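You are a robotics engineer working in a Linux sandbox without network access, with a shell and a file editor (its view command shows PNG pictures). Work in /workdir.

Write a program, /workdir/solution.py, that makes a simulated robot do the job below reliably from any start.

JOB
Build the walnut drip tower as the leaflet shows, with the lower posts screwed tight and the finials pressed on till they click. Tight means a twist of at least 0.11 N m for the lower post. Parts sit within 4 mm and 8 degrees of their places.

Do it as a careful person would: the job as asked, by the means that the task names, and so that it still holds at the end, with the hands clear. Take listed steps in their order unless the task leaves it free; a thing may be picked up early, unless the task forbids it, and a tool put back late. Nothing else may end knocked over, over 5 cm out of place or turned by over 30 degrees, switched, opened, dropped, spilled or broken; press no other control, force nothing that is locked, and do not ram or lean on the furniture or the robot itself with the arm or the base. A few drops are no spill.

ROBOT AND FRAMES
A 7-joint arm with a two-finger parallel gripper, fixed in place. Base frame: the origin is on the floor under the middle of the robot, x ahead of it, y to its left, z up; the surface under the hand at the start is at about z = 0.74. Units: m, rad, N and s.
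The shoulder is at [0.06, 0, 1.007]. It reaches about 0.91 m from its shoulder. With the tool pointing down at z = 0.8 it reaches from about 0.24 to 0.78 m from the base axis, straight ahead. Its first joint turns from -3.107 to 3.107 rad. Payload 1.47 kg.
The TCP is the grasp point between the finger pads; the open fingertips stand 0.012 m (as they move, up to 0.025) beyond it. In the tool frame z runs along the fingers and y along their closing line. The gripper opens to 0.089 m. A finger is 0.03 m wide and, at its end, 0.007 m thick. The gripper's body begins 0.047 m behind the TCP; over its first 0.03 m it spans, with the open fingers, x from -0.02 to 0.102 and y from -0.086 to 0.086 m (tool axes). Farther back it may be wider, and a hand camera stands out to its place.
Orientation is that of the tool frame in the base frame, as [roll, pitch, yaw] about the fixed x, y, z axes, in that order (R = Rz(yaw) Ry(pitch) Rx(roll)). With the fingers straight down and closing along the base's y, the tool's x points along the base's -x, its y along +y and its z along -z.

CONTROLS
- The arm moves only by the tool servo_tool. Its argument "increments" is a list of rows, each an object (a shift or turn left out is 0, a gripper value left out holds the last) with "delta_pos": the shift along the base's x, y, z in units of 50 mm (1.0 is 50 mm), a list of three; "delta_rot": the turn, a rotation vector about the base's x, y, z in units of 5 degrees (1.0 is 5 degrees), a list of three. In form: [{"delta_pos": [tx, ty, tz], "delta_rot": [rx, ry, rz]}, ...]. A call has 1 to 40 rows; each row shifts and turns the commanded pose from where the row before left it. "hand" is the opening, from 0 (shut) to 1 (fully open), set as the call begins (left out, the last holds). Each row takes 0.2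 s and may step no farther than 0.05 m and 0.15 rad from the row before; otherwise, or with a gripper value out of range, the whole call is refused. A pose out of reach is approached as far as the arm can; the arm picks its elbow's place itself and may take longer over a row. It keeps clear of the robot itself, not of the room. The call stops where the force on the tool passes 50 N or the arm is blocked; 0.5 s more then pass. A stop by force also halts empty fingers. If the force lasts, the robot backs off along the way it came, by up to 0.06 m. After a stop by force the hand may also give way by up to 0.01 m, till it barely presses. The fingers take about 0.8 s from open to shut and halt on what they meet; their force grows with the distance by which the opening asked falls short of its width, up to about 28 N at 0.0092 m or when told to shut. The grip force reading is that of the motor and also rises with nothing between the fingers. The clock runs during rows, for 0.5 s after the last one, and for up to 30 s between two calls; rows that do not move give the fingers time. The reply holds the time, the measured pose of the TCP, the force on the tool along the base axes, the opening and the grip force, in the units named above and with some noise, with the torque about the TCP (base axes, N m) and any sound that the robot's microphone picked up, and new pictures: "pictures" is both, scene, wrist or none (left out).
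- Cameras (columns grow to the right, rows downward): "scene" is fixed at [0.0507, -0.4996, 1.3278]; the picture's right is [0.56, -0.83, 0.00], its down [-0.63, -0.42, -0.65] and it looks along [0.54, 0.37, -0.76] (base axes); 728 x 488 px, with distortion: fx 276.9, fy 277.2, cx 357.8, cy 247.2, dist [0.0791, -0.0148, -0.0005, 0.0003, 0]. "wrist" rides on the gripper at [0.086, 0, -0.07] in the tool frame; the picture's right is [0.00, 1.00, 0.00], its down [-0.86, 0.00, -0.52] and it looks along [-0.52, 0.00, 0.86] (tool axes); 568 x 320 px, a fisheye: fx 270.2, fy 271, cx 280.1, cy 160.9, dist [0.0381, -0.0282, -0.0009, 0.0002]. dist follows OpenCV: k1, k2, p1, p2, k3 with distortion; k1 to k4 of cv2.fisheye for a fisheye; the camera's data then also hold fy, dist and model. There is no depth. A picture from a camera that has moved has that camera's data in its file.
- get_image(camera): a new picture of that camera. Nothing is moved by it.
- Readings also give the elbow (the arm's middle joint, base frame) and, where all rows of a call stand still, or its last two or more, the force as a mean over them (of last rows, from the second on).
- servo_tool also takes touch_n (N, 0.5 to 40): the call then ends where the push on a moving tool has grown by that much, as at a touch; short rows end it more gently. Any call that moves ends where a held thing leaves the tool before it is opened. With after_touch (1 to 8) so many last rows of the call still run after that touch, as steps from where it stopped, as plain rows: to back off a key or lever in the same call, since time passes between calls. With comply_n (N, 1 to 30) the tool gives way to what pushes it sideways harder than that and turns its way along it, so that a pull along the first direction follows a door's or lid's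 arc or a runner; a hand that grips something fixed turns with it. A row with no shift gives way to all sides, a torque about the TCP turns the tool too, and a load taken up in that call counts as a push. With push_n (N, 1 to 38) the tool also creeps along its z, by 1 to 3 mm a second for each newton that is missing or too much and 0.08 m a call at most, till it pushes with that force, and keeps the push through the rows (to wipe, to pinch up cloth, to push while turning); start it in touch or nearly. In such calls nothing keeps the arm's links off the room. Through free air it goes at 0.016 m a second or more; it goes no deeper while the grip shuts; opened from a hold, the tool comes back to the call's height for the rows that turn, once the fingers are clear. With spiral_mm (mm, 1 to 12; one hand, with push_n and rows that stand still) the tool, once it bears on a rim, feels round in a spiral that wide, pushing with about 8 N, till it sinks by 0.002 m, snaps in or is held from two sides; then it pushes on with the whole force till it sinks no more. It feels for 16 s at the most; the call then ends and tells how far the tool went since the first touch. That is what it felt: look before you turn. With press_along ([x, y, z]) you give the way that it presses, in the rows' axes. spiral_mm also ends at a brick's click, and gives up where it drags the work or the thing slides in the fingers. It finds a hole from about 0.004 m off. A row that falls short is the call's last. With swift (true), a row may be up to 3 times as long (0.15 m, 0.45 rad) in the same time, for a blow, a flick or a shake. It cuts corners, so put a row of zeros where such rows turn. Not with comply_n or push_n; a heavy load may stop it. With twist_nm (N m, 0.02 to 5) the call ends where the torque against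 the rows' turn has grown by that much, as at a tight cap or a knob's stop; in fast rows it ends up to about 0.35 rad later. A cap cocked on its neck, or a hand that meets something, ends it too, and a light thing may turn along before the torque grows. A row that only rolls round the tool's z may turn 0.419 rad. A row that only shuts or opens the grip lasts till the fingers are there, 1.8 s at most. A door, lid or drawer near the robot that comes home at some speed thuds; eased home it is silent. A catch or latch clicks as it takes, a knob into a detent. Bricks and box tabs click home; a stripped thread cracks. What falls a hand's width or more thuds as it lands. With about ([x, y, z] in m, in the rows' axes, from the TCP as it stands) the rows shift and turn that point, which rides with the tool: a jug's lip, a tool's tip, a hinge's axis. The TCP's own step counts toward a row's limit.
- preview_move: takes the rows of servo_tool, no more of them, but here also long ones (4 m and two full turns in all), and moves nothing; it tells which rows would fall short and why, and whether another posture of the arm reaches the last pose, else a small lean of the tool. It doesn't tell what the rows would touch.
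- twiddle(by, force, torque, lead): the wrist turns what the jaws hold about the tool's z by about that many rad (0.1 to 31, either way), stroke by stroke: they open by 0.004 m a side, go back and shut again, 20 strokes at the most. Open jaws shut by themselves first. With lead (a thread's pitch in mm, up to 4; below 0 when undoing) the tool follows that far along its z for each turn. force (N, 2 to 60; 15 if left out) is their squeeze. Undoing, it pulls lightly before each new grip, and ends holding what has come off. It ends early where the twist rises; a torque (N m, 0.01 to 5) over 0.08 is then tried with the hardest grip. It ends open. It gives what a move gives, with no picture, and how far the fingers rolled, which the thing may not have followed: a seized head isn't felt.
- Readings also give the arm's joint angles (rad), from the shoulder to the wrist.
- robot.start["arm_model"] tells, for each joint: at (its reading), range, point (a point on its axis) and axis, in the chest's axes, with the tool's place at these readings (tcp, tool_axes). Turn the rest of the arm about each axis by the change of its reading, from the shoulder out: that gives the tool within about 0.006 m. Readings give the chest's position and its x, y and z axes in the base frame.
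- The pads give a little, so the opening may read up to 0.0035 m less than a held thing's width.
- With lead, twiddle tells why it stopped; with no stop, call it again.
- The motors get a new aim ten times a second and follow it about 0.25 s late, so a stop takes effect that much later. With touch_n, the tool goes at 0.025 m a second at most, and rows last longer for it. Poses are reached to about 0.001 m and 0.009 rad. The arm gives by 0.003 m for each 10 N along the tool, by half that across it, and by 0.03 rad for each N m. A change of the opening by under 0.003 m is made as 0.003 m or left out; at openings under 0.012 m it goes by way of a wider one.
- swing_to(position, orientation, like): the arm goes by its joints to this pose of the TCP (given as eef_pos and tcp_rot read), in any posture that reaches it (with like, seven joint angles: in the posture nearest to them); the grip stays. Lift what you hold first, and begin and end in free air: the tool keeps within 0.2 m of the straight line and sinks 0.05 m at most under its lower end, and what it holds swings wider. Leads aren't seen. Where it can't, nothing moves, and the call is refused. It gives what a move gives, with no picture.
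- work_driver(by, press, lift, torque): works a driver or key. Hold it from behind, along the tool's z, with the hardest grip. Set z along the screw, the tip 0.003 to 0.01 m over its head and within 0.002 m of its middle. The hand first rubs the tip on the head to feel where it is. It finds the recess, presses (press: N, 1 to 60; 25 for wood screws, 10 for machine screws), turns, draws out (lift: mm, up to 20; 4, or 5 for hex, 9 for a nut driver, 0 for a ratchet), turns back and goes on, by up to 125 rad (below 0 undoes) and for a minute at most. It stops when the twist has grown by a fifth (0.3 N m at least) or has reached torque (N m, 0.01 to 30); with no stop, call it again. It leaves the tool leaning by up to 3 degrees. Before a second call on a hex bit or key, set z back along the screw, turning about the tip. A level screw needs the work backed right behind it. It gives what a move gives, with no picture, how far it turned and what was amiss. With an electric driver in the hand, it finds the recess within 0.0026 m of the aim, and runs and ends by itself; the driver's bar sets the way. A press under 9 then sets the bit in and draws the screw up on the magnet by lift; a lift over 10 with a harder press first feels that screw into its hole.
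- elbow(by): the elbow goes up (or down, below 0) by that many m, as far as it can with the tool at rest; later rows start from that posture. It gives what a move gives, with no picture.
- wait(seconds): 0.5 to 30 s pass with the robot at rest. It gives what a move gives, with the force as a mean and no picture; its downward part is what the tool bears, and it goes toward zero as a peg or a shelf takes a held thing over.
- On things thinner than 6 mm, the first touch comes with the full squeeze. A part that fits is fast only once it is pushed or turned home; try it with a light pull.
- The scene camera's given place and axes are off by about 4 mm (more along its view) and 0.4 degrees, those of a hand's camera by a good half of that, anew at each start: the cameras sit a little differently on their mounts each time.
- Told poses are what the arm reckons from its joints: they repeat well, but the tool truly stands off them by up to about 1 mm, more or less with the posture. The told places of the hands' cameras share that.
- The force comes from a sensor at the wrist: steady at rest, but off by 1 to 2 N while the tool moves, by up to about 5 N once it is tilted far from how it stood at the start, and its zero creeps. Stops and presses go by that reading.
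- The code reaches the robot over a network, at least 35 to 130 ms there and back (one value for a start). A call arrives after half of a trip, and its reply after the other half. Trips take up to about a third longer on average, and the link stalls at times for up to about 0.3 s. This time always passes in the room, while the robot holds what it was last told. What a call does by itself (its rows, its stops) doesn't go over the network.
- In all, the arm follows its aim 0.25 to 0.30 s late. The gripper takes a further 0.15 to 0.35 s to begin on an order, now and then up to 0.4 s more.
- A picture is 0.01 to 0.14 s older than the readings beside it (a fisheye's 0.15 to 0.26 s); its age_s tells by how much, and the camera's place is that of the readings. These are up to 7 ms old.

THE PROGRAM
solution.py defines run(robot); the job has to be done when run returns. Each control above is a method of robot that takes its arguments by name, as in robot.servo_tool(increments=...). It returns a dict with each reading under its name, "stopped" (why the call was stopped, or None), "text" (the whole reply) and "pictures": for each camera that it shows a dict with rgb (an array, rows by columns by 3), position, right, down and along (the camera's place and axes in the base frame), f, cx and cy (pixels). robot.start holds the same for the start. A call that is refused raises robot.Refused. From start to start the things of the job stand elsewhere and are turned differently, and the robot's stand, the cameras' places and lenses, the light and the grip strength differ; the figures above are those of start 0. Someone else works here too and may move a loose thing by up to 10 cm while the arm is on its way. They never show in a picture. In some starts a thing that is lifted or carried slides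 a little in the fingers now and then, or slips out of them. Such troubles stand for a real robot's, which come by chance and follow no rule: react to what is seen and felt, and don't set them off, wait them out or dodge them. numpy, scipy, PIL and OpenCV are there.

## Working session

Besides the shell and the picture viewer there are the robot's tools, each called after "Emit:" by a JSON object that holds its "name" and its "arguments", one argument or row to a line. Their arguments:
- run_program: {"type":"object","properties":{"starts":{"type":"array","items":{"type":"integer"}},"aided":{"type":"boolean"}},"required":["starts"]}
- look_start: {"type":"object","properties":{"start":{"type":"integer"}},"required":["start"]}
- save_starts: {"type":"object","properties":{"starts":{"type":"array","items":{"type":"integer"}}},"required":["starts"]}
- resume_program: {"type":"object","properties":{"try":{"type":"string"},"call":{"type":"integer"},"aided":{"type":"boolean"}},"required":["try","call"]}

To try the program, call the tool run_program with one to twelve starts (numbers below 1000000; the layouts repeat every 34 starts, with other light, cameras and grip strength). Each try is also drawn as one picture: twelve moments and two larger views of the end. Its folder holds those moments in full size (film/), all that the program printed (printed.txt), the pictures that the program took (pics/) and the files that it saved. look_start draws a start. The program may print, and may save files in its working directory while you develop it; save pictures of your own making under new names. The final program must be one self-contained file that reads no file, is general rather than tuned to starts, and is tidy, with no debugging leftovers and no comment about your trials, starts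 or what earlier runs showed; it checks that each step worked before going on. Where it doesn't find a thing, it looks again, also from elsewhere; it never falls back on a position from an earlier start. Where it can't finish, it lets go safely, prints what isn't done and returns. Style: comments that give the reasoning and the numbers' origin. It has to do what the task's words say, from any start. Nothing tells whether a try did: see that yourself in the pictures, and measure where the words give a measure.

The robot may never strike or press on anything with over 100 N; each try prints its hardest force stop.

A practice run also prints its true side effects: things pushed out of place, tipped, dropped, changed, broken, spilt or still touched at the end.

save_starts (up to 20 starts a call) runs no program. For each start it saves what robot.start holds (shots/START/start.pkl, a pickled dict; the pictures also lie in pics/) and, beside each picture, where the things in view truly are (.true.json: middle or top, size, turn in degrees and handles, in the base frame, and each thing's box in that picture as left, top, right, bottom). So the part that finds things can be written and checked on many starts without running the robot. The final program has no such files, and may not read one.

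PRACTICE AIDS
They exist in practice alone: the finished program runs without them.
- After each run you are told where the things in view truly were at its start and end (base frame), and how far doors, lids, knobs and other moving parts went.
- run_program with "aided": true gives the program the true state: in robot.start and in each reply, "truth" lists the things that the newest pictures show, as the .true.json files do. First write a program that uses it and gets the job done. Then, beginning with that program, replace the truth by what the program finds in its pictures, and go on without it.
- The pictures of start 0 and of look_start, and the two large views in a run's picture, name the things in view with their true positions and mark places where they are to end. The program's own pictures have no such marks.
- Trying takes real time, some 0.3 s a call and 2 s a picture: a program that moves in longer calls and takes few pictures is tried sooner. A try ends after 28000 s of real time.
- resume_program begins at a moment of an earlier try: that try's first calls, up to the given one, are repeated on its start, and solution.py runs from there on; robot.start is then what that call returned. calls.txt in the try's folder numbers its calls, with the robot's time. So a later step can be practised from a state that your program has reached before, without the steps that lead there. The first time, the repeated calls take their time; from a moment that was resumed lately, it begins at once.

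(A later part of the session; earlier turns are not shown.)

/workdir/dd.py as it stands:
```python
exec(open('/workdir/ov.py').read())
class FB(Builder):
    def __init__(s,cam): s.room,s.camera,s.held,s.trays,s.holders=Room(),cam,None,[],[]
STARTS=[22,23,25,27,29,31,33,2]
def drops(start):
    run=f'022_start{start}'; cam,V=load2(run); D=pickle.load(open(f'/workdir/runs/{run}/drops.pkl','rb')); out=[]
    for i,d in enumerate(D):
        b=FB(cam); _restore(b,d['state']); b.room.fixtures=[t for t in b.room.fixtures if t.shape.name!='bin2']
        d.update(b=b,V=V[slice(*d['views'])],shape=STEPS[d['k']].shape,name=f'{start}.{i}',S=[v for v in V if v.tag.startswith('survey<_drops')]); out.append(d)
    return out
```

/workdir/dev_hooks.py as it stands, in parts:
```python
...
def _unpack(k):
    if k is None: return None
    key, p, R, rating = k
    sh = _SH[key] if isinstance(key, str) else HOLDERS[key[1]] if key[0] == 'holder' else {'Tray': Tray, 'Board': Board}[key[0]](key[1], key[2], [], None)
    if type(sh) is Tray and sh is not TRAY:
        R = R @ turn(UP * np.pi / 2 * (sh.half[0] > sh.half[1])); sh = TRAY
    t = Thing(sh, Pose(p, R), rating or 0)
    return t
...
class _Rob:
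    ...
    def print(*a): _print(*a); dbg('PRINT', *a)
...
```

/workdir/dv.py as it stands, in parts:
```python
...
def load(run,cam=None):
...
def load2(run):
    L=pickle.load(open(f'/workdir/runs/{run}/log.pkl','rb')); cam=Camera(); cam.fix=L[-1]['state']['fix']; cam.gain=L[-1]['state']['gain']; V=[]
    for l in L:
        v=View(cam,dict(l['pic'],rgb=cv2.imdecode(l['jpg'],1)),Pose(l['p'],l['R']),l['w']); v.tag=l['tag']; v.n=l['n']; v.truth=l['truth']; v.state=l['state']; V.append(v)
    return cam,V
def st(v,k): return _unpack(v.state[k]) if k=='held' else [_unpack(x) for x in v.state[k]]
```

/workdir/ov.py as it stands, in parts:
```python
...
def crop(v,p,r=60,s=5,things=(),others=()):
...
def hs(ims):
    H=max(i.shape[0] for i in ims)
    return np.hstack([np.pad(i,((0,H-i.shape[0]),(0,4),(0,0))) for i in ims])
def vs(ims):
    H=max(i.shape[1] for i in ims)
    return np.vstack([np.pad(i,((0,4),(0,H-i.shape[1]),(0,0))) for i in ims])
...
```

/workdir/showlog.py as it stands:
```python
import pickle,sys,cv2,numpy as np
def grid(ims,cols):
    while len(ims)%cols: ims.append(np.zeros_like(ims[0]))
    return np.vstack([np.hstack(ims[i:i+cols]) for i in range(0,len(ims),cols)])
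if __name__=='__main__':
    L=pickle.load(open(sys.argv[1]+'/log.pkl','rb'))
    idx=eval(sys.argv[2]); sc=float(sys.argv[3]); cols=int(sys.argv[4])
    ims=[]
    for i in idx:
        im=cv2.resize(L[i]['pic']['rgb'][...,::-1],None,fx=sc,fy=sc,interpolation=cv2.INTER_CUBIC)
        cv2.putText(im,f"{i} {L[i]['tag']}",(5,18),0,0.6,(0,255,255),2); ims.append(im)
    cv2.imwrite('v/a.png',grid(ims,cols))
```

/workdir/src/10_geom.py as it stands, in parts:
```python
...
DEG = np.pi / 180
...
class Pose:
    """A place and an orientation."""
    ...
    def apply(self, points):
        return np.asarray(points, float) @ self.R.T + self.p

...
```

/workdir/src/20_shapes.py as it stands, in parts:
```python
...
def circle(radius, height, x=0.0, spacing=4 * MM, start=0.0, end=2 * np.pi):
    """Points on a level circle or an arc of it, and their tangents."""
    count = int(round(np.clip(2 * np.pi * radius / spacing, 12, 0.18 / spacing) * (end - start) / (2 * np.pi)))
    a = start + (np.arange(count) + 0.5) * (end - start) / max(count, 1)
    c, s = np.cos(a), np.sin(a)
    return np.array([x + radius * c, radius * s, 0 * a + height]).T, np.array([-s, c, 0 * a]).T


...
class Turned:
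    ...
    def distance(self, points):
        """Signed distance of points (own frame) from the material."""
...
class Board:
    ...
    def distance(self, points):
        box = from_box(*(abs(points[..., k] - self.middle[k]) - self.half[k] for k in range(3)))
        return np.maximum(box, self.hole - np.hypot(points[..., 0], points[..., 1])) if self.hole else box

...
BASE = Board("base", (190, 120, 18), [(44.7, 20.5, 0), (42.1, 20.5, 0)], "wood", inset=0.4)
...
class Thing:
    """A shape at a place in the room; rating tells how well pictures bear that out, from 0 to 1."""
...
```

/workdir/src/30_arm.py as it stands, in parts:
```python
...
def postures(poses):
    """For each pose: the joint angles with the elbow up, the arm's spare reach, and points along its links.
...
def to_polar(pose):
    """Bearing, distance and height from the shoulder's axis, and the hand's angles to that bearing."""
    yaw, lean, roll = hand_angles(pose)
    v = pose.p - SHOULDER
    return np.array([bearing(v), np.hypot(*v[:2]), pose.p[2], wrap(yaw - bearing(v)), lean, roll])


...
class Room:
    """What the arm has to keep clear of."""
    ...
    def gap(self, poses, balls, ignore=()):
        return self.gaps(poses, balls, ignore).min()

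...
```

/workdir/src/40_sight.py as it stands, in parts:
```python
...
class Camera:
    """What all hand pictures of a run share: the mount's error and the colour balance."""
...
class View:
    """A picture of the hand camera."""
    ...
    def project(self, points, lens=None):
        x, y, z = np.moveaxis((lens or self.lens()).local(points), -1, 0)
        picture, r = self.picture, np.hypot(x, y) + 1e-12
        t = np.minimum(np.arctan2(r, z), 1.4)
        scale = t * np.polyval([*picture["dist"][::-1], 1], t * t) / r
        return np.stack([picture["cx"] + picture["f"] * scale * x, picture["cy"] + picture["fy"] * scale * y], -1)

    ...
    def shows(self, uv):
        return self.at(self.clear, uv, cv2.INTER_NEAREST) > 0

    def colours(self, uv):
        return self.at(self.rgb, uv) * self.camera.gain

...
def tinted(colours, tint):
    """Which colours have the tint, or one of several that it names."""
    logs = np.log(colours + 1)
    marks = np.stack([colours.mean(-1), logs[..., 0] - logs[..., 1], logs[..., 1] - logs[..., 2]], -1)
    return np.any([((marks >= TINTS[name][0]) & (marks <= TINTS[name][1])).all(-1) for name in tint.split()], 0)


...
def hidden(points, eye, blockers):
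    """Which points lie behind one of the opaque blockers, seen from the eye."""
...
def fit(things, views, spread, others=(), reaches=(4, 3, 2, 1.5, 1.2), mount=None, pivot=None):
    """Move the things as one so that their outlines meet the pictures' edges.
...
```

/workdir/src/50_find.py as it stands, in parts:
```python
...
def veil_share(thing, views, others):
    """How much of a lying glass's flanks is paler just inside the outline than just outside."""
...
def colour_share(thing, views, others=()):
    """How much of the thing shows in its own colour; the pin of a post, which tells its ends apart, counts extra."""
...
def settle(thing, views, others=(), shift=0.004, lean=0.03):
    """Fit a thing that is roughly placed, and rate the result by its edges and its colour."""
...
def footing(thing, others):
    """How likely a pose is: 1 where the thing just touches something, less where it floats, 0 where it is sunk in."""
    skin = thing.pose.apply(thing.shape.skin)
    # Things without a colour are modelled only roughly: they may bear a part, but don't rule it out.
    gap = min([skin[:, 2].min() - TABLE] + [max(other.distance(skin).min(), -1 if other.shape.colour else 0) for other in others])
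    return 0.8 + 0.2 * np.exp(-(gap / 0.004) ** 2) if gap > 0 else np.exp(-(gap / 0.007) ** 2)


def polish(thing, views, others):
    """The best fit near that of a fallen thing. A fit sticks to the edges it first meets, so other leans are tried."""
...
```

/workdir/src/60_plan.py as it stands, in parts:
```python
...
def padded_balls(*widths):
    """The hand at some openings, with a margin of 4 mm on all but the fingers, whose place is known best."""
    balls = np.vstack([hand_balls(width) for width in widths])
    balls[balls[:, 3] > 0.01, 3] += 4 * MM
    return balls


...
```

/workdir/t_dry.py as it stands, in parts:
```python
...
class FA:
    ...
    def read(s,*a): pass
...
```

```bash
cd /workdir; cat src/40_sight.py | sed -n 1,261p; ls runs/023_start34 | head -40 | tr '\n' ' '
```

```text
# ---------------------------------------------------------------- pictures

class Camera:
    """What all hand pictures of a run share: the mount's error and the colour balance."""

    def __init__(self):
        self.fix = np.zeros(6)
        self.gain = np.ones(3, np.float32)


class View:
    """A picture of the hand camera."""
    ZOOM = 2            # the edge field has this many cells to a pixel

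    def __init__(self, camera, picture, hand, width):
        self.camera, self.picture, self.hand, self.width = camera, picture, hand, width
        self.told = Pose(picture["position"], np.column_stack([picture[k] for k in ("right", "down", "along")]))
        self.rgb = picture["rgb"]
        # The square root evens out the grain and gives dark parts their due.
        self.tone = 16 * np.sqrt(self.rgb + np.float32(8))
        self.clear, self.purpose, self.fields = self.clear_pixels(), None, None
        self.grain = np.median(abs(self.tensor())[self.clear > 0])

    def lens(self, fix=None):
        fix = self.camera.fix if fix is None else fix
        return self.told @ Pose(fix[:3], turn(fix[3:]))

    def project(self, points, lens=None):
        x, y, z = np.moveaxis((lens or self.lens()).local(points), -1, 0)
        picture, r = self.picture, np.hypot(x, y) + 1e-12
        t = np.minimum(np.arctan2(r, z), 1.4)
        scale = t * np.polyval([*picture["dist"][::-1], 1], t * t) / r
        return np.stack([picture["cx"] + picture["f"] * scale * x, picture["cy"] + picture["fy"] * scale * y], -1)

    def clear_pixels(self):
        """The pixels that show the room: inside the image circle and not on a finger."""
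        rows, columns = self.rgb.shape[:2]
        clear = np.zeros((rows, columns), np.uint8)
        cv2.circle(clear, (int(self.picture["cx"]), int(self.picture["cy"])), int(1.04 * self.picture["f"]), 1, -1)
        for block in finger_blocks(self.width):
            outline = cv2.convexHull(self.project(self.hand.apply(block)).astype(np.int32))
            cv2.fillConvexPoly(clear, outline, 0)
        return cv2.erode(clear, np.ones((5, 5), np.uint8), borderValue=0)

    def at(self, image, uv, how=cv2.INTER_LINEAR):
        uv = uv.astype(np.float32)
        if uv.ndim == 2:
            return cv2.remap(image, uv[None], None, how)[0]
        return cv2.remap(image, uv, None, how)

    def shows(self, uv):
        return self.at(self.clear, uv, cv2.INTER_NEAREST) > 0

    def colours(self, uv):
        return self.at(self.rgb, uv) * self.camera.gain

    def tensor(self):
        """The squared gradient as a complex number, so with twice its direction."""
        smooth = cv2.GaussianBlur(self.tone, None, 0.6)
        return ((cv2.Scharr(smooth, -1, 1, 0) + 1j * cv2.Scharr(smooth, -1, 0, 1)) ** 2).mean(-1) / 32 ** 2

    def field(self, tint, blur):
        """For finding a part of this colour: the edges, blurred by some pixels, and where the colour shows.

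        An edge's strength saturates, so that weak ones count too; glass makes
        none but weak ones. The doubled direction makes light-to-dark and
        dark-to-light alike, and lets grain and cloth average out.
        """
        if (tint, blur) != self.purpose:
            edges = self.tensor()
            square = abs(edges)
            edges *= self.clear / (square + 3 * self.grain)
            if tint == "glass":
                edges *= faintness(np.sqrt(ndimage.maximum_filter(square, 3)))
            edges = ndimage.gaussian_filter(np.dstack([edges.real, edges.imag]) * 127, (blur, blur, 0))
            edges = cv2.resize(edges, None, fx=self.ZOOM, fy=self.ZOOM)
            mask = self.clear * tinted(self.rgb * self.camera.gain, tint)
            self.purpose = tint, blur
            self.fields = np.rint(edges).astype(np.int8), np.kron(mask, np.ones((self.ZOOM,) * 2, np.uint8))
        return self.fields


def faintness(slope):
    """1 for an edge that glass could make, falling to 0 for stronger ones."""
    return 1 / (1 + (slope / 13) ** 4)


def finger_blocks(width):
    """The fingers and their links as convex sets of corners in the tool frame, for masking pictures."""
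    tip, pad = tip_depth(width), width / 2
    sections = [(0.015, pad, pad + 0.007, tip), (0.015, pad, pad + 0.013, tip - 0.03),
                (0.016, pad, pad + 0.024, tip - 0.04), (0.018, 0, 0.055, -0.065), (0.03, 0, 0.06, -0.09)]
    return [np.array([(x, side * y, z) for half, inner, outer, z in pair for x in (-half, 0, half)
                      for y in np.linspace(inner, outer, 3)])
            for side in (-1, 1) for pair in zip(sections, sections[1:])]


# Colours, with the table balanced to TABLE_GREEN, as bounds on
# brightness, log(red / green) and log(green / blue).
TABLE_GREEN = np.float32([100, 125, 100])
TINTS = {"table": [(45, -0.32, 0.14), (200, -0.16, 0.32)],
         "tray": [(30, -0.26, -0.12), (190, -0.08, 0.09)],
         "wood": [(20, 0.10, 0.18), (170, 0.40, 0.60)],
         "white": [(125, -0.14, 0.0), (500, 0.06, 0.28)],
         "dark": [(0, -0.30, -0.10), (92, 0.08, 0.30)],
         "holder": [(0, -0.45, -0.35), (125, -0.05, 0.12)],
         "glass": [(60, -0.22, 0.06), (500, 0.0, 0.20)],
         "stone": [(60, -0.10, 0.08), (500, 0.08, 0.34)],
         "glint": [(215, -0.25, 0.10), (500, 0.30, 1.00)],
         "any": [(0, -9, -9), (999, 9, 9)],
         "copper": [(30, 0.08, 0.22), (500, 1.20, 1.20)],
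         "brass": [(25, -0.10, 0.42), (500, 0.30, 3.00)]}


def tinted(colours, tint):
    """Which colours have the tint, or one of several that it names."""
    logs = np.log(colours + 1)
    marks = np.stack([colours.mean(-1), logs[..., 0] - logs[..., 1], logs[..., 1] - logs[..., 2]], -1)
    return np.any([((marks >= TINTS[name][0]) & (marks <= TINTS[name][1])).all(-1) for name in tint.split()], 0)


def tint_of(thing):
    """Standing glass takes any colour from behind it; lying, it shows as a pale veil."""
    return "any" if thing.shape.colour == "glass" and thing.pose.tilt < 0.3 else thing.shape.colour


def hidden(points, eye, blockers):
    """Which points lie behind one of the opaque blockers, seen from the eye."""
    rays, behind = unit(eye - points), np.zeros(len(points), bool)
    for thing in blockers:
        if thing.shape.colour in ("glass", None):
            continue
        bound, offset = thing.shape.bound, thing.middle - points
        along = (offset * rays).sum(1)
        near = np.flatnonzero((along > -bound) & ((offset ** 2).sum(1) - along ** 2 < bound ** 2) & ~behind)
        if len(near):
            steps = np.maximum(along[near] - bound, 1.5 * MM)[:, None] + np.arange(0, 2 * bound, 2.5 * MM)
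            inside = thing.distance(points[near, None] + steps[..., None] * rays[near, None])
            behind[near] = inside.min(1) < -0.6 * MM
    return behind


def outline(things, view, others=()):
    """The points of the things' edges that a picture should show, and their tangents."""
    eye, edges = view.lens().p, []
    for thing in things:
        points, tangents = thing.shape.contour(thing.pose.local(eye))
        if tint_of(thing) == "glass":
            # Of a lying glass, only the edges on the near side and on the near end show.
            facing = unit(thing.pose.local(eye) - points) * (points - thing.shape.middle)
            near = (facing[:, :2].sum(1) > -0.15 * np.hypot(*points.T[:2])) | (facing[:, 2] > 0)
            points, tangents = points[near], tangents[near]
        edges.append((thing.pose.apply(points), tangents @ thing.pose.R.T))
    points, tangents = joined(edges)
    keep = view.shows(view.project(points))
    keep[keep] = ~hidden(points[keep], eye, [*things, *others])
    return points[keep], tangents[keep]


def find_edges(view, points, tangents, reach, glass):
    """The picture's edges within reach (pixels) across an outline: places, normals, weights, offsets."""
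    uv = view.project(points)
    along = unit(view.project(points + 1e-4 * tangents) - uv)
    normal = along[:, ::-1] * [1, -1]
    steps = np.arange(-reach - 2, reach + 2.01, 0.25)
    across = uv[:, None] + steps[:, None] * normal[:, None]
    strips = [view.at(view.tone, across + side * along[:, None], cv2.INTER_CUBIC) for side in (-1, 0, 1)]
    slope = np.linalg.norm(ndimage.gaussian_filter1d(sum(strips) / 3, 2.2, axis=1, order=1), axis=2) * 4
    askew = np.linalg.norm(ndimage.gaussian_filter1d(strips[2] - strips[0], 2.2, axis=1), axis=2) / 2
    peak = (slope >= np.roll(slope, 1, 1)) & (slope > np.roll(slope, -1, 1)) & (abs(steps) <= reach)
    strength = peak * view.shows(across) * slope ** 2 / (slope ** 2 + 4 * askew ** 2 + 4 * view.grain)
    if glass:
        strength *= 0.3 + 0.7 * faintness(slope)
    best = np.clip((strength * np.exp(-(steps / reach) ** 2)).argmax(1), 1, len(steps) - 2)
    rows = np.arange(len(uv))
    a, b, c = (slope[rows, best + k] for k in (-1, 0, 1))
    offset = steps[best] + 0.25 * np.clip(0.5 * (a - c) / np.minimum(a - 2 * b + c, -1e-6), -1, 1)
    return uv + offset[:, None] * normal, normal, strength[rows, best], offset


def fit(things, views, spread, others=(), reaches=(4, 3, 2, 1.5, 1.2), mount=None, pivot=None):
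    """Move the things as one so that their outlines meet the pictures' edges.

    spread holds how far they may be off: three shifts and three turns in the frame
    of pivot, or else about the first one's middle. With mount, a like spread for
    the camera, its error is found as well. Returns the moved things, and the
    share of their outlines that then lies on edges.
    """
    camera, pivot = views[0].camera, pivot or Pose(things[0].middle)
    glass = tint_of(things[0]) == "glass"
    sigma = np.r_[spread, np.zeros(6) if mount is None else mount]
    free, x, told = np.flatnonzero(sigma), np.zeros(12), camera.fix

    def motion(x):
        return pivot @ Pose(x[:3], turn(x[3:6])) @ pivot.inverse()

    def sightings(reach):
        moved = [Thing(thing.shape, motion(x) @ thing.pose) for thing in things]
        seen = []
        for view in views:
            points, tangents = outline(moved, view, others)
            if len(points):
                seen.append((view, motion(x).local(points), *find_edges(view, points, tangents, reach, glass)))
        return moved, seen

    def misses(x):
        move = motion(x)
        return np.concatenate([((view.project(move.apply(points), view.lens(told + x[6:])) - uv) * normal).sum(1)
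                               for view, points, uv, normal, _, _ in seen])

    for reach in reaches:
        _, seen = sightings(reach)
        if not seen:
            return things, 0.0
        strength = np.concatenate([s[4] for s in seen])
        miss = misses(x)
        slopes = np.column_stack([(misses(x + np.eye(12)[k] * sigma[k] * 0.01) - miss) / 0.01 for k in free])
        step = np.zeros(len(free))
        for _ in range(4):
            # Neighbouring points err alike, so each counts as if it were a whole pixel unsure.
            weight = strength / (1 + ((miss + slopes @ step) / (0.35 * reach)) ** 2)
            step = -np.linalg.solve(slopes.T @ (weight[:, None] * slopes) + np.eye(len(free)),
                                    slopes.T @ (weight * miss) + x[free] / sigma[free])
        x[free] += step * sigma[free]
        camera.fix = told + x[6:]
    moved, seen = sightings(1.2)
    hits = [strength * np.exp(-offset ** 2) for *_, strength, offset in seen]
    return moved, sum(h.sum() for h in hits) / (sum(map(len, hits)) + 10)


def best_views(views, point, count):
    """The pictures that show a point largest and most squarely."""
    def merit(view):
        around = point + 0.025 * np.array([(0, 0, 0), (1, 0, 0), (-1, 0, 0), (0, 1, 0), (0, -1, 0)])
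        line_of_sight = view.told.p - point
        return view.shows(view.project(around)).mean() * line_of_sight[2] / (line_of_sight @ line_of_sight)
    merits = np.array([merit(view) for view in views])
    return [views[k] for k in np.argsort(-merits)[:count] if merits[k] > max(0.3 * merits.max(), 0)]


def match(thing, views, offsets, blur=0):
    """How well a thing's outline and colour fit the pictures, for each of some small offsets."""
    def look_up(image, points):
        uv = view.project(points + MM * np.eye(4, 3, -1)[:, None])
        moved = uv[0] + np.tensordot(offsets / MM, uv[1:] - uv[0], 1)
        cells = ((moved + 0.5) * view.ZOOM).astype(np.int32)
        rows = image.reshape(image.shape[0] * image.shape[1], -1)
        return rows.take(cells[..., 1] * image.shape[1] + cells[..., 0], 0, mode="clip").reshape(len(offsets), -1)

    edge_sum, colour_sum, count = np.zeros(len(offsets)), 0, 10
    for view in views:
        points, tangents = outline([thing], view)
        if len(points):
            edges, mask = view.field(tint_of(thing), blur)
            facing = -(unit(view.project(points + 1e-4 * tangents) - view.project(points)) @ [1, -1j]) ** 2
            edge_sum += look_up(edges, points) @ np.c_[facing.real, -facing.imag].astype(np.float32).ravel() / 127
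            colour_sum += look_up(mask, thing.pose.apply(thing.shape.core[:50])).mean(1) * len(points)
            count += len(points)
    return edge_sum / count * (0.3 + 0.7 * (colour_sum / count) ** 2)
calls.txt close_122.pkl close_159.pkl close_162.pkl close_165.pkl close_180.pkl close_183.pkl close_19.pkl close_196.pkl close_199.pkl close_203.pkl close_219.pkl close_224.pkl close_229.pkl close_248.pkl close_253.pkl close_255.pkl close_257.pkl close_273.pkl close_278.pkl close_279.pkl close_280.pkl close_281.pkl close_297.pkl close_302.pkl close_318.pkl close_323.pkl close_325.pkl close_326.pkl close_328.pkl close_344.pkl close_347.pkl close_39.pkl close_82.pkl film film.png log.pkl pics printed.txt solution.py 
```

```bash
cd /workdir; export OMP_NUM_THREADS=1; cat t_hunt.py | head -30; cat > /tmp/a.py <<'E'
exec(open('/workdir/ov.py').read())
run='023_start34'
cam,V=load2(run)
k,s,n=pickle.load(open(f'runs/{run}/close_159.pkl','rb'))
t=_unpack(k); others=[_unpack(x) for key in ('fixtures','loose','tower') for x in s[key]]
close=V[n:n+3]
g=settle(t,close,others,.003,.12); print(g.middle,g.rating,footing(g,others),colour_share(g,close,others))
skin=g.pose.apply(g.shape.skin)
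print([(o.shape.name,round(o.distance(skin).min()*1000,1)) for o in others if o.distance(skin).min()<.02])
p=polish(t,close,others); print(p.middle,p.pose.tilt,p.rating)
cv2.imwrite('v/a.png',hs([crop(v,t.middle,70,3,[g],others) for v in close]))
E
python3 /tmp/a.py
```

```text
exec(open('/workdir/dd.py').read())
def label(t,d):
    u=d['u']; e=np.linalg.norm(t.middle-u['centre']) if u else 9
    if e<.02: return f"T({e*1000:.0f}mm,{t.pose.tilt/DEG-u['tilt']:+.0f})"
    for x in d['T']+[x for v in d['V'] for x in v.truth]:
        if NAMES.get(x['name'],FINIAL if 'finial' in x['name'] else 0) is t.shape and np.linalg.norm(t.middle-x['centre'])<.01: return 'other'
    return f'F{t.pose.tilt/DEG:.0f}'+('' if t.shape is not FINIAL else str((t.middle*1000).round()))
_s=search
def search(sh,v,spots,*a):
    global NS; NS=len(spots); return _s(sh,v,spots,*a)
only=sys.argv[2:] 
for s in map(int,sys.argv[1].split(',')):
    for d in drops(s):
        if only and not any(o in d['shape'].name or o==d['name'] for o in only): continue
        if d['u'] and d['u']['centre'][2]<.7 or not d['V']: continue
        b,sh,V=d['b'],d['shape'],d['V']; t0=time.time(); ch=Chart(V)
        c=b.sightings(sh,V,ch,d['near']) if hasattr(b,'sightings') else b.candidates(sh,V,ch,RESTING_TILTS[sh],.1,d['near'])
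        c.sort(key=lambda t:-t.rating)
        print(d['name'],sh.name,d['u'] and (d['u']['tilt'],round(np.linalg.norm((d['u']['centre']-d['near'])[:2])*1000)),f'{time.time()-t0:.0f}s',NS,' | '.join(f'{t.rating:.2f} {label(t,d)}' for t in c[:3]),flush=True)
[ 0.45 -0.12  0.86] 0.15742729526726443 0.9930909104395677 0.43595505617977526
[('carafe', np.float64(0.8))]
[ 0.45 -0.12  0.86] 0.0007367588678022769 0.1605467247039284
```

View /workdir/v/a.png

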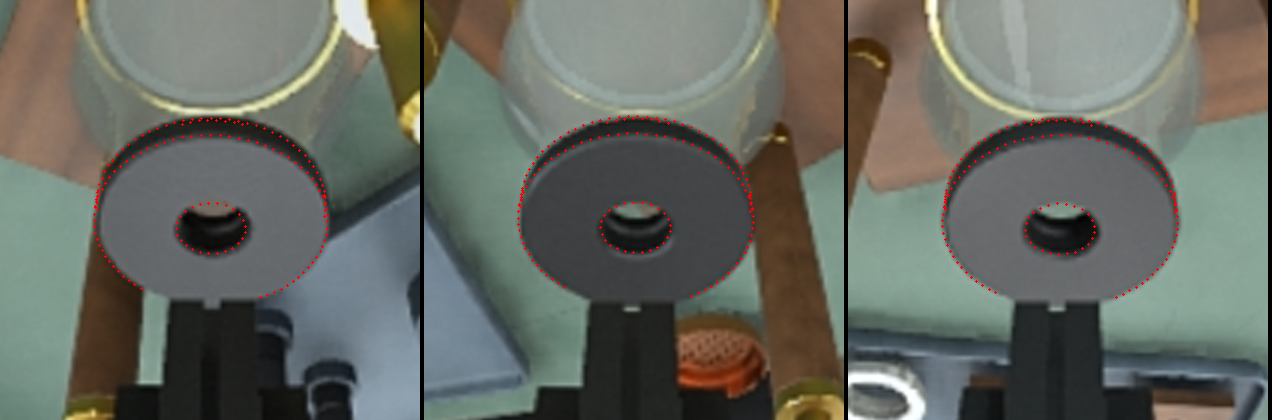

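```bash
cd /workdir; export OMP_NUM_THREADS=1; cat >> /tmp/a.py <<'E'
for v in close:
    c=v.colours(v.project(g.pose.apply(circle(.018,.015)[0]))); l=np.log(c+1); print(np.percentile(np.c_[c.mean(1),l[:,0]-l[:,1],l[:,1]-l[:,2]],[5,50,95],axis=0).T.tolist())
E
python3 /tmp/a.py | tail -3 | python3 -c "
import sys,numpy as np
for l in sys.stdin: print(np.round(eval(l),2).tolist())"; grep -v "servo_tool\|elbow" runs/023_start36/trace.txt | sed -n 147,260p | grep -v "refit\|grounded\|grip \|twiddle" | cut -c1-170
```

```text
[[103.82, 106.34, 111.47], [-0.05, -0.04, -0.03], [0.09, 0.1, 0.11]]
[[63.23, 67.3, 70.23], [-0.05, -0.04, -0.02], [0.09, 0.11, 0.11]]
[[104.18, 107.39, 109.95], [-0.03, -0.03, -0.02], [0.1, 0.11, 0.11]]
[222 1016]   remeasure carafe cover 2 [ 1.  -0.  -0.1] tilt 0.1 r 0.79 z 746.2
[222 1016]   remeasure carafe cover 1 [-0.1 -0.2 -0.2] tilt 0.3 r 0.77 z 746.0
[227 1024]   hold [-0.5  0.8  0.1] [ 0.  -0.3  0. ] support 0.72 w 0.0532 err [1.1 0.1 0.5] truetilt 0
[231 1031]   FORCED DROP carafe cover row 7 of 18 foot [525.8 194.3 880.2]
[233 1033] PRINT Step 4: the carafe cover has slipped out of the fingers.
[233 1033] hunt carafe cover [533.4 153.5 909. ] cpu 474
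[236 1040]   remeasure stone filter 3 [-0.1  0.4 -1.5] tilt 0.5 r 0.62 z 746.5
[236 1040]   remeasure upper post 3 [ 0.2  0.4 -1. ] tilt 0.2 r 0.61 z 746.3
[236 1040]   remeasure upper post 3 [ 1.2  0.  -1.4] tilt 0.2 r 0.62 z 745.9
[236 1040]   remeasure carafe cover 3 None
[242 1088]   close 3 carafe cover [522.2 176.  757.1] tilt 11 r 0.61 err [0.2 0.  2.1] truetilt 4
[242 1088]   tracked carafe cover [522.9 177.3 753.9] tilt 0 r 0.30 err [ 0.9  1.3 -1.1] truetilt 4
[258 1128]   remeasure carafe cover 11 None
[262 1176]   close 3 carafe cover [522.4 176.8 755.6] tilt 7 r 0.62 err [0.4 0.8 0.6] truetilt 4
[268 1202]   close 3 carafe cover [ 413.  -372.1  755.8] tilt 1 r 0.27 NOT TRUE
[273 1224]   close 3 carafe cover [621.3 393.8 752.4] tilt 1 r 0.26 NOT TRUE
[273 1224]   tracked carafe cover [531.8 226.  755. ] tilt 4 r 0.23 NOT TRUE
[273 1224]   FOUND [522.9 177.3 753.9] tilt 0 r 0.30 err [ 0.9  1.3 -1.1] truetilt 4 cpu 672
[273 1224] ==== step 4 carafe cover cpu 672 q3 0.138
[273 1224] plan carafe cover pick [84.2 -0.   0.1] cost 0.3 0.73 at [522.9 177.3 753.9] tilt 0
[275 1238]   remeasure carafe cover 2 None
[275 1238] PRINT Step 4: the carafe cover isn't where it was.
[275 1238] hunt carafe cover [522.9 177.3 753.9] cpu 678
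[278 1246]   remeasure stone filter 3 [ 0.3  0.  -1.4] tilt 0.1 r 0.58 z 746.6
[278 1246]   remeasure upper post 3 [ 0.2  0.3 -0. ] tilt 0.5 r 0.59 z 747.2
[278 1246]   remeasure upper post 3 [ 0.7 -0.5 -0.5] tilt 0.2 r 0.60 z 746.8
[278 1246]   remeasure carafe cover 3 None
[281 1292]   close 3 carafe cover [522.1 175.9 756.8] tilt 12 r 0.46 err [ 0.1 -0.1  1.8] truetilt 4
[281 1292]   tracked carafe cover [522.7 177.  754.4] tilt 5 r 0.22 err [ 0.7  1.  -0.6] truetilt 4
[296 1329]   remeasure carafe cover 11 None
[299 1371]   close 3 carafe cover [ 550.5 -296.6  769. ] tilt 64 r 0.46 NOT TRUE
[303 1396]   close 3 carafe cover [522.6 177.2 754.7] tilt 6 r 0.44 err [ 0.6  1.2 -0.3] truetilt 4
[307 1417]   close 3 carafe cover [621.8 394.6 751.7] tilt 1 r 0.26 NOT TRUE
[307 1417]   tracked carafe cover [522.7 176.8 754. ] tilt 3 r 0.29 err [ 0.7  0.8 -1. ] truetilt 4
[307 1417]   FOUND [522.7 176.8 754. ] tilt 3 r 0.29 err [ 0.7  0.8 -1. ] truetilt 4 cpu 899
[307 1417] ==== step 4 carafe cover cpu 899 q3 2.723
[307 1417] plan carafe cover pick [84.9 -2.6  0.3] cost 0.3 0.75 at [522.7 176.8 754. ] tilt 3
[310 1431]   remeasure carafe cover 2 [0.2 0.7 1.5] tilt 2.4 r 0.32 z 748.0
[310 1431]   remeasure carafe cover 1 None
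[310 1431] PRINT Step 4: the carafe cover isn't where it was.
[310 1431] hunt carafe cover [522.7 176.8 754. ] cpu 905
[315 1442]   remeasure stone filter 3 [ 0.   0.1 -1.3] tilt 0.7 r 0.60 z 746.7
[315 1442]   remeasure upper post 3 [ 0.2  0.2 -0.8] tilt 0.2 r 0.59 z 746.5
[315 1442]   remeasure upper post 3 [ 0.9 -0.2 -1.2] tilt 0.2 r 0.60 z 746.1
[315 1442]   remeasure carafe cover 3 None
[318 1488]   close 3 carafe cover [522.1 176.1 756.1] tilt 10 r 0.32 err [0.1 0.1 1.1] truetilt 4
[321 1514]   close 3 carafe cover [531.5 220.1 753.1] tilt 0 r 0.26 NOT TRUE
[321 1514]   tracked carafe cover [522.8 177.  754.3] tilt 3 r 0.18 err [ 0.8  1.  -0.7] truetilt 4
[339 1555]   remeasure carafe cover 11 None
[345 1600]   close 3 carafe cover [ 550.5 -298.5  767.9] tilt 65 r 0.42 NOT TRUE
[348 1625]   close 3 carafe cover [522.1 176.8 755.1] tilt 8 r 0.33 err [0.1 0.8 0.1] truetilt 4
[351 1644]   close 3 carafe cover [625.1 403.  751.2] tilt 2 r 0.25 NOT TRUE
[351 1644]   tracked carafe cover [522.8 176.7 754.3] tilt 5 r 0.14 err [ 0.8  0.7 -0.7] truetilt 4
[351 1644]   FOUND [522.8 177.  754.3] tilt 3 r 0.18 err [ 0.8  1.  -0.7] truetilt 4 cpu 1115
[351 1644] ==== step 4 carafe cover cpu 1115 q3 2.606
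[351 1644] plan carafe cover pick [104.1  -2.6   2. ] cost 0.3 1.3 at [522.8 177.  754.3] tilt 3
[354 1659]   remeasure carafe cover 2 [0.1 0.4 0.5] tilt 3.0 r 0.55 z 747.4
[354 1659]   remeasure carafe cover 1 [ 0.1 -0.1 -0. ] tilt 3.2 r 0.41 z 747.3
[359 1666]   hold [-0.5  1.2 -0.5] [ 0.  -0.7  0. ] support 0.72 w 0.0532 err [1.1 0.6 0.2] truetilt 4
[360 1674]   hold [-0.3  0.1 -0.2] [-0.  -0.8  0. ] support 0.78 w 0.0532 err [ 0.9 -0.7 -0.4] truetilt 0
[366 1681]   inserted [ 0.3 -0.   0.8] [1.  0.2 0.8] [-15.1   0.8  -0.1]
[369 1686]   remeasure carafe cover 2 [ 0.6 -0.1  0.8] tilt 0.4 r 0.61 z 851.0
[369 1686]   remeasure carafe cover 2 [ 0.6 -0.1  0.8] tilt 0.4 r 0.61 z 851.0
[369 1686] placed carafe cover [-0.5 -0.3  0.4] tilt 0.1 err [ 0.4 -0.8  0.2] truetilt 0
[369 1686] ==== step 5 shelf cpu 1127 q3 2.22
[369 1686] plan shelf pick [-89.8  -0.4   1.3] cost 0.0 0.45 at [ 595.2 -274.1  759.4] tilt 1
[373 1700]   remeasure shelf 2 [-0.7 -0.3 -0.7] tilt 0.3 r 0.68 z 753.7
[373 1700]   remeasure shelf 1 [-0.1 -0.1 -0.2] tilt 0.4 r 0.49 z 753.5
[378 1708]   hold [-0.1  0.3 -0.2] [-0. -0.  0.] support 0.69 w 0.0581 err [0.1 0.6 0.5] truetilt 0
[380 1715]   hold [ 0.6 -0.1 -0.1] [0.  0.  0.2] support 0.68 w 0.0581 err [ 0.2 -0.1  0.6] truetilt 0
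[386 1724]   inserted [ 0.2 -0.2  0.9] [1.1 0.2 0.9] [-74.9   0.1   0. ]
[390 1730]   remeasure shelf 2 [0.3 0.5 0.9] tilt 0.2 r 0.77 z 881.2
[390 1730]   remeasure shelf 2 [0.3 0.5 0.9] tilt 0.2 r 0.77 z 881.2
[390 1730] placed shelf [ 0.3 -0.5  0.7] tilt 0.1 err [-0.1 -0.5  1. ] truetilt 0
[390 1730] ==== step 6 seat ring cpu 1136 q3 2.485
[390 1730] plan seat ring pick [-37.5  -0.2   0.1] cost 0.0 0.02 at [ 435.2 -279.5  755.8] tilt 0
[394 1740]   remeasure seat ring 2 [ 0.4  0.6 -0.6] tilt 0.4 r 0.75 z 747.2
[394 1740]   remeasure seat ring 1 [ 0.2 -0.1  0.2] tilt 0.7 r 0.63 z 747.4
[399 1746]   hold [ 0.2  0.  -0.1] [ 0.1 -0.2 -0. ] support 0.7 w 0.0152 err [ 0.3 -0.3  0.8] truetilt 0
[403 1753]   FORCED DROP seat ring row 9 of 13 foot [469.6 -54.6 922.9]
[405 1756] PRINT Step 6: the seat ring has slipped out of the fingers.
[405 1756] hunt seat ring [494.1 -25.6 929.7] cpu 1138
[411 1765]   remeasure brew glass 3 None
[417 1811]   close 3 brew glass [330.   20.9 768.8] tilt 90 r 0.30 err [ 1.  -0.1  0.8] truetilt 90
[417 1811]   tracked brew glass [329.5  20.5 767.9] tilt 90 r 0.27 err [ 0.5 -0.5 -0.1] truetilt 90
[417 1811]   remeasure seat ring 3 None
[419 1856] PRINT Step 6: the arm was stopped on its way.
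[419 1856] ==== step 6 seat ring cpu 1206 q3 2.075
[419 1856] plan seat ring pick [-22.5   0.2  -0.4] cost 0.0 0.04 at [ 434.9 -204.5  755.8] tilt 0
[423 1863]   remeasure seat ring 2 [ 1.1  0.7 -0.9] tilt 0.2 r 0.75 z 746.9
[423 1863]   remeasure seat ring 1 [ 0.5 -0.2  0.7] tilt 0.9 r 0.71 z 747.6
[428 1870]   hold [ 0.5  0.2 -0.3] [-0.2 -0.3 -0. ] support 0.71 w 0.0156 err [ 1.7 -0.5  0.3] truetilt 0
[430 1875]   hold [ 0.9  0.2 -0.4] [-0.2 -0.1 -0.1] support 0.68 w 0.0156 err [1.3 0.2 0.4] truetilt 0
[436 1882]   inserted [0.1 0.4 1. ] [0.9 0.7 0.9] [-0.1  0.3  0.1]
```

```bash
cd /workdir; export OMP_NUM_THREADS=1; grep -n "^\[41[6-9] " runs/023_start36/trace.txt | cut -c1-260; sed -n '/^\[43[6-9]/,$p' runs/023_start36/trace.txt | cut -c1-220 | head -40; cat > /tmp/a.py <<'E'
exec(open('/workdir/ov.py').read())
import collections
R=collections.defaultdict(list)
runs=[r.split('/')[-2] for r in sorted(glob.glob('runs/02[0-3]*/log.pkl'))]
for run in runs:
    L=pickle.load(open(f'/workdir/runs/{run}/log.pkl','rb')); cam=Camera(); cam.fix=L[-1]['state']['fix']; cam.gain=L[-1]['state']['gain']
    for l in L[15::3][:25]:
        v=View(cam,dict(l['pic'],rgb=cv2.imdecode(l['jpg'],1)),Pose(l['p'],l['R']),l['w'])
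        things=[_unpack(x) for key in ('loose','tower') for x in l['state'][key]]
        if l['state']['held']: h=_unpack(l['state']['held']); things.append(Thing(h.shape,v.hand@h.pose))
        for t in things:
            if t.shape.colour=='glass' or t.shape is BASE or np.linalg.norm(t.middle-v.told.p)>.35: continue
            key={'lid':'tower lid'}.get(t.shape.name,t.shape.name)
            if not any(key in u['name'] and np.linalg.norm(u['centre']-t.middle)<.004 for u in l['truth'] or []): continue
            pts=t.pose.apply(t.shape.core); uv=v.project(pts); sh=v.shows(uv)&~hidden(pts,v.told.p,[o for o in things if o is not t])
            if sh.mean()>.6: R[t.shape.name].append((tinted(v.colours(uv),t.shape.colour)[sh].mean(),v.colours(uv)[sh]))
for k,r in R.items():
    print(k,len(r),np.percentile([x[0] for x in r],[1,3,10,25,50]))
pickle.dump(dict(R),open('/tmp/col.pkl','wb'))
E
python3 /tmp/a.py
```

```text
321:[417 1811]     elbow
322:[417 1811]   close 3 brew glass [330.   20.9 768.8] tilt 90 r 0.30 err [ 1.  -0.1  0.8] truetilt 90
323:[417 1811]   tracked brew glass [329.5  20.5 767.9] tilt 90 r 0.27 err [ 0.5 -0.5 -0.1] truetilt 90
324:[417 1811]   remeasure seat ring 3 None
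325:[419 1856]     servo_tool 888.9 [1.  0.1 0.5] out of reach, approached as far as the arm can: row 20 (row 20: the arm would meet the robot's body
326:[419 1856] PRINT Step 6: the arm was stopped on its way.
327:[419 1856] ==== step 6 seat ring cpu 1206 q3 2.075
328:[419 1856] plan seat ring pick [-22.5   0.2  -0.4] cost 0.0 0.04 at [ 434.9 -204.5  755.8] tilt 0
[436 1882]   inserted [0.1 0.4 1. ] [0.9 0.7 0.9] [-0.1  0.3  0.1]
[437 1884]     grip 27.7 -> 27.5 0.0 [1.  0.6 0.7]
[439 1887]   refit [-0.1  0.6  0. ] 0.11 support 0.55 err [ 1.1  0.5 -4.7] truetilt 0
[439 1887]   remeasure seat ring 2 [0.5 0.1 1.3] tilt 0.2 r 0.71 z 883.6
[439 1887]   remeasure seat ring 2 [0.5 0.1 1.3] tilt 0.2 r 0.71 z 883.6
[439 1887] placed seat ring [ 0.4 -0.7  0.9] tilt 0.1 err [1.7 0.  1.1] truetilt 0
[439 1887] ==== step 7 brew glass cpu 1210 q3 1.881
[439 1887] plan brew glass pick [171.3 -14.9  22. ] cost 0.75 3.85 at [329.5  20.5 767.9] tilt 90
[441 1903]     elbow
[443 1906]     elbow
[443 1906]   remeasure brew glass 2 None
[443 1906] PRINT Step 7: the brew glass isn't where it was.
[443 1906] hunt brew glass [329.5  20.5 767.9] cpu 1217
[443 1906] Traceback (most recent call last):
  File "solution.py", line 2221, in run
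    try: _run(_R)
         ~~~~^^^^
  File "solution.py", line 2041, in run
    builder.build()
    ~~~~~~~~~~~~~^^
  File "solution.py", line 2008, in build
    self.adopt(self.hunt(thing.shape, thing.middle))
               ~~~~~~~~~^^^^^^^^^^^^^^^^^^^^^^^^^^^
  File "solution.py", line 2095, in new
    out = old(self, *a, **k)
  File "solution.py", line 1556, in hunt
    if np.linalg.norm((thing.middle - near)[:2]) < 0.16 and not self.remeasure(thing, views):
                                                                ~~~~~~~~~~~~~~^^^^^^^^^^^^^^
  File "solution.py", line 2095, in new
    out = old(self, *a, **k)
  File "solution.py", line 1576, in remeasure
    (guess,), _ = fit([guess], views, [0.003, 0.003, 0.002, lean, lean, lean], others, (6, 4))
                  ~~~^^^^^^^^^^^^^^^^^^^^^^^^^^^^^^^^^^^^^^^^^^^^^^^^^^^^^^^^^^^^^^^^^^^^^^^^^
  File "solution.py", line 786, in fit
    camera, pivot = views[0].camera, pivot or Pose(things[0].middle)
                    ~~~~~^^^
IndexError: list index out of range

carafe cover 33 [0.16 0.24 0.41 0.87 0.99]
stone filter 42 [0.76 0.84 0.92 0.93 0.95]
lower post 56 [0.63 0.73 0.81 0.86 0.92]
shelf 51 [0.63 0.7  0.76 0.96 0.98]
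seat ring 68 [0.53 0.6  0.74 0.85 0.91]
lid 21 [0.81 0.82 0.91 0.93 0.97]
upper post 105 [0.97 0.97 0.97 0.98 0.99]
shower dish 23 [0.1  0.3  0.74 0.85 0.9 ]
drip valve 9 [0.81 0.81 0.81 0.84 0.86]
```

```bash
cd /workdir; export OMP_NUM_THREADS=1; grep -h "robot's body\|out of reach\|blocked" runs/0[12]*/trace.txt | cut -c1-230 | sort | uniq | head -30; sed -n '/^ *41[89]\b/p;/^ *44[0-3]\b/p' runs/023_start36/calls.txt | cut -c1-300; cat > /tmp/b.py <<'E'
import pickle,numpy as np
np.set_printoptions(precision=2,suppress=True,linewidth=200)
exec(open('/workdir/dv.py').read())
R=pickle.load(open('/tmp/col.pkl','rb'))
for k,t in (('carafe cover','dark'),('shower dish','copper glint'),('seat ring','white'),('shelf','wood'),('lower post','wood brass')):
    for s,c in sorted(R[k],key=lambda x:x[0])[:4]:
        c=c[~tinted(c,t)]; l=np.log(c+1); print(k,round(s,2),np.percentile(np.c_[c.mean(1),l[:,0]-l[:,1],l[:,1]-l[:,2]],[10,50,90],axis=0).T.round(2).tolist())
E
python3 /tmp/b.py
```

```text
[33 163]     servo_tool 938.5 [ 0.1 -0.1 -1.6] out of reach, approached as far as the arm can: row 5 (row 5: the arm would meet the robot's body
[36 168]     servo_tool 936.5 [ 0.  -0.2 -0.6] out of reach, approached as far as the arm can: row 1 (row 1: the arm would meet the robot's body / heard: thud
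[419 1856]     servo_tool 888.9 [1.  0.1 0.5] out of reach, approached as far as the arm can: row 20 (row 20: the arm would meet the robot's body
418 1849.1 s servo_tool
419 1855.6 s servo_tool
440 1901.3 s servo_tool
441 1902.7 s elbow
442 1904.6 s servo_tool
443 1905.6 s elbow
carafe cover 0.11 [[99.08, 102.97, 106.81], [-0.05, -0.04, -0.04], [0.1, 0.11, 0.12]]
carafe cover 0.24 [[108.98, 125.88, 135.35], [-0.18, -0.16, -0.1], [0.11, 0.12, 0.14]]
carafe cover 0.32 [[92.99, 96.53, 100.99], [-0.05, -0.04, -0.04], [0.1, 0.11, 0.11]]
carafe cover 0.38 [[93.59, 99.09, 103.2], [-0.07, -0.06, -0.05], [0.09, 0.1, 0.12]]
shower dish 0.01 [[90.38, 106.39, 116.71], [-0.01, 0.05, 0.11], [0.15, 0.2, 0.24]]
shower dish 0.45 [[94.33, 108.5, 136.2], [-0.12, -0.02, 0.07], [0.16, 0.19, 0.26]]
shower dish 0.74 [[25.5, 48.29, 69.77], [-0.13, -0.06, 1.05], [0.23, 0.3, 1.46]]
shower dish 0.76 [[27.43, 60.57, 76.18], [-0.13, -0.06, 0.36], [0.24, 0.3, 0.96]]
seat ring 0.44 [[58.6, 82.29, 91.49], [-0.05, 0.2, 0.24], [0.15, 0.29, 0.34]]
seat ring 0.57 [[54.02, 78.37, 93.22], [-0.05, -0.03, -0.01], [0.15, 0.17, 0.19]]
seat ring 0.6 [[58.27, 86.79, 114.21], [-0.06, -0.03, -0.01], [0.16, 0.17, 0.2]]
seat ring 0.6 [[59.76, 77.59, 104.26], [-0.06, -0.04, -0.0], [0.15, 0.17, 0.23]]
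shelf 0.56 [[169.51, 183.53, 194.86], [0.06, 0.07, 0.1], [0.16, 0.17, 0.18]]
shelf 0.69 [[124.56, 153.71, 257.68], [-0.09, -0.02, 0.09], [0.08, 0.18, 0.22]]
shelf 0.7 [[128.34, 140.1, 152.12], [0.02, 0.06, 0.09], [0.15, 0.17, 0.2]]
shelf 0.73 [[74.75, 173.38, 204.75], [-0.03, 0.03, 0.07], [0.12, 0.15, 0.18]]
lower post 0.6 [[34.75, 39.16, 46.39], [0.31, 0.36, 0.41], [0.61, 0.66, 0.83]]
lower post 0.66 [[43.39, 47.16, 52.78], [0.33, 0.37, 0.42], [0.6, 0.63, 0.7]]
lower post 0.77 [[31.3, 37.69, 43.39], [0.3, 0.32, 0.35], [0.6, 0.62, 0.71]]
lower post 0.8 [[55.55, 62.2, 128.4], [-0.02, 0.06, 0.1], [0.17, 0.21, 0.33]]
```

View /workdir/runs/023_start36/film.png

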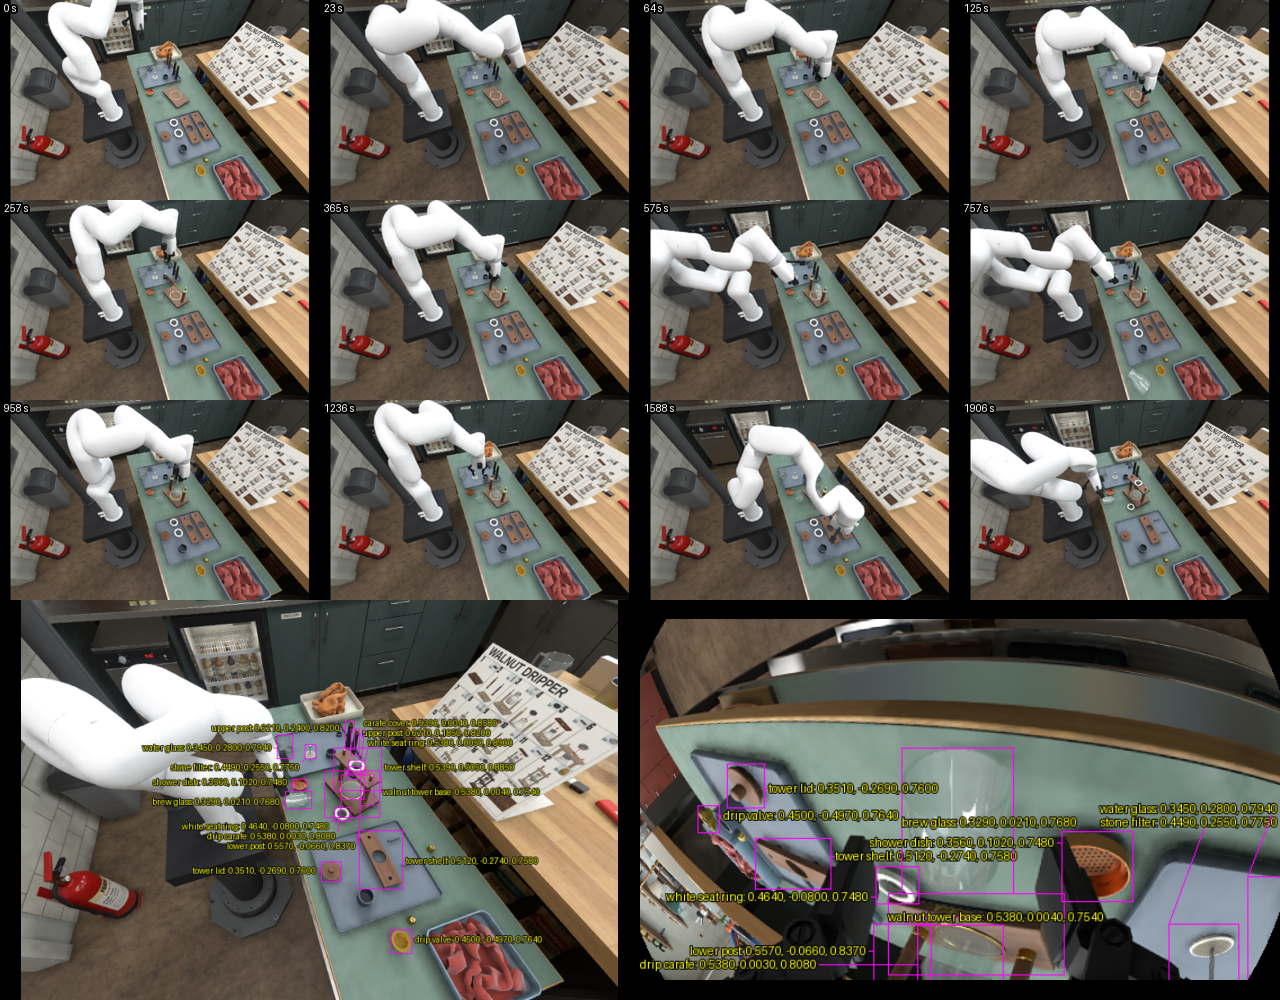

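```bash
cd /workdir; export OMP_NUM_THREADS=1; grep -v "servo_tool\|elbow" runs/023_start39/trace.txt | sed -n '/FORCED DROP carafe/,/Traceback/p' | cut -c1-170; cat > /tmp/a.py <<'E'
exec(open('/workdir/ov.py').read())
ims=[]
for run,name in (('023_start36','brew glass'),('023_start39','carafe')):
    cam,V=load2(run); v=V[-1]; room=Room(); room.fixtures,room.loose,room.tower=[st(v,k) for k in ('fixtures','loose','tower')]
    P=postures([v.hand]); print(run,to_polar(v.hand),P.angles,P.spare,room.gap([v.hand],padded_balls(0,round(v.width,4))),room.gap([v.hand],padded_balls(round(v.width,4))))
    t=[t for t in room.loose if t.shape.name==name][0]; others=[o for o in room.things if o is not t]
    for vs_ in (V[-2:],V[-2:-1],V[-1:]):
        (g,),sup=fit([t],vs_,[.003]*3+[.1]*3,others); print(g.middle*1000,g.pose.tilt/DEG,round(sup,2),round(veil_share(g,vs_,others),2),round(colour_share(g,vs_,others),2))
    ims.append(hs([crop(x,t.middle,110,3,[t],others) for x in V[-2:]]))
cv2.imwrite('v/a.png',vs(ims))
E
python3 /tmp/a.py
```

```text
[71 394]   FORCED DROP carafe row 9 of 18 foot [330.  180.7 895. ]
[73 396] PRINT Step 3: the carafe has slipped out of the fingers.
[73 396] hunt carafe [356.6 149.6 925.9] cpu 80
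[76 402]   remeasure shower dish 2 [1.  1.  1.5] tilt 0.8 r 0.57 z 739.5
[76 402]   remeasure stone filter 2 [ 0.5  2.7 -3.1] tilt 1.1 r 0.47 z 743.8
[76 402]   remeasure brew glass 2 None
[76 402]   close 0 brew glass [388.4 133.2 772. ] tilt 90 r 0.23 err [ 1.4  2.2 -1. ] truetilt 90
[76 402]   close 0 brew glass [384.  200.9 785.7] tilt 110 r 0.17 NOT TRUE
[76 402]   tracked brew glass [388.6 133.2 772.1] tilt 89 r 0.23 err [ 1.6  2.2 -0.9] truetilt 90
[76 402]   remeasure water glass 2 [ 1.   0.7 -0.5] tilt 2.4 r 0.54 z 746.6
[76 402]   remeasure carafe 2 None
[77 437]   close 1 carafe [274.1  47.4 780.5] tilt 1 r 0.19 NOT TRUE
[80 456]   close 3 carafe [405.4 154.9 798.6] tilt 76 r 0.16 NOT TRUE
[80 456]   tracked carafe [275.5  46.  794.1] tilt 7 r 0.11 NOT TRUE
[94 493]   remeasure carafe 11 None
[94 493]   tracked carafe [ 0.   0.  50.2] tilt 0 r 0.00 NOT TRUE
[94 493]   FOUND [275.5  46.  794.1] tilt 7 r 0.11 NOT TRUE cpu 236
[94 493] ==== step 3 carafe cpu 237 q3 -0.913
[94 493] plan carafe pick [112.2  -7.3  -0.4] cost 0.0 0.23 at [275.5  46.  794.1] tilt 7
[97 532]   remeasure carafe 2 None
[97 532] PRINT Step 3: the carafe isn't where it was.
[97 532] hunt carafe [275.5  46.  794.1] cpu 238
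[97 532] Traceback (most recent call last):
023_start36 [ 0.23  0.23  0.83  2.77 -0.26  0.38] [[ 0.58 -0.61 -0.    3.04 -0.62  0.86 -2.02]] [0.48] 0.012566005617976297 0.02853078965498802
[328.65  21.87 769.84] 90.67371858173253 0.36 0.44 0.86
[328.52  21.43 769.58] 90.51268908124912 0.35 0.48 0.88
[328.48  22.07 770.07] 90.70809136279448 0.36 0.38 0.85
023_start39 [ 0.26  0.22  0.88  1.69 -0.13 -0.01] [[ 0.38 -0.9  -0.    2.99 -0.15  1.05 -1.5 ]] [0.47] 0.014981546211727818 0.01825
[275.33  46.48 794.93] 6.785546373452643 0.17 0.06 0.07
[275.08  45.63 793.88] 7.8481438791362 0.17 0.02 0.09
[275.53  46.6  794.64] 6.5662226051914105 0.17 0.1 0.05
```

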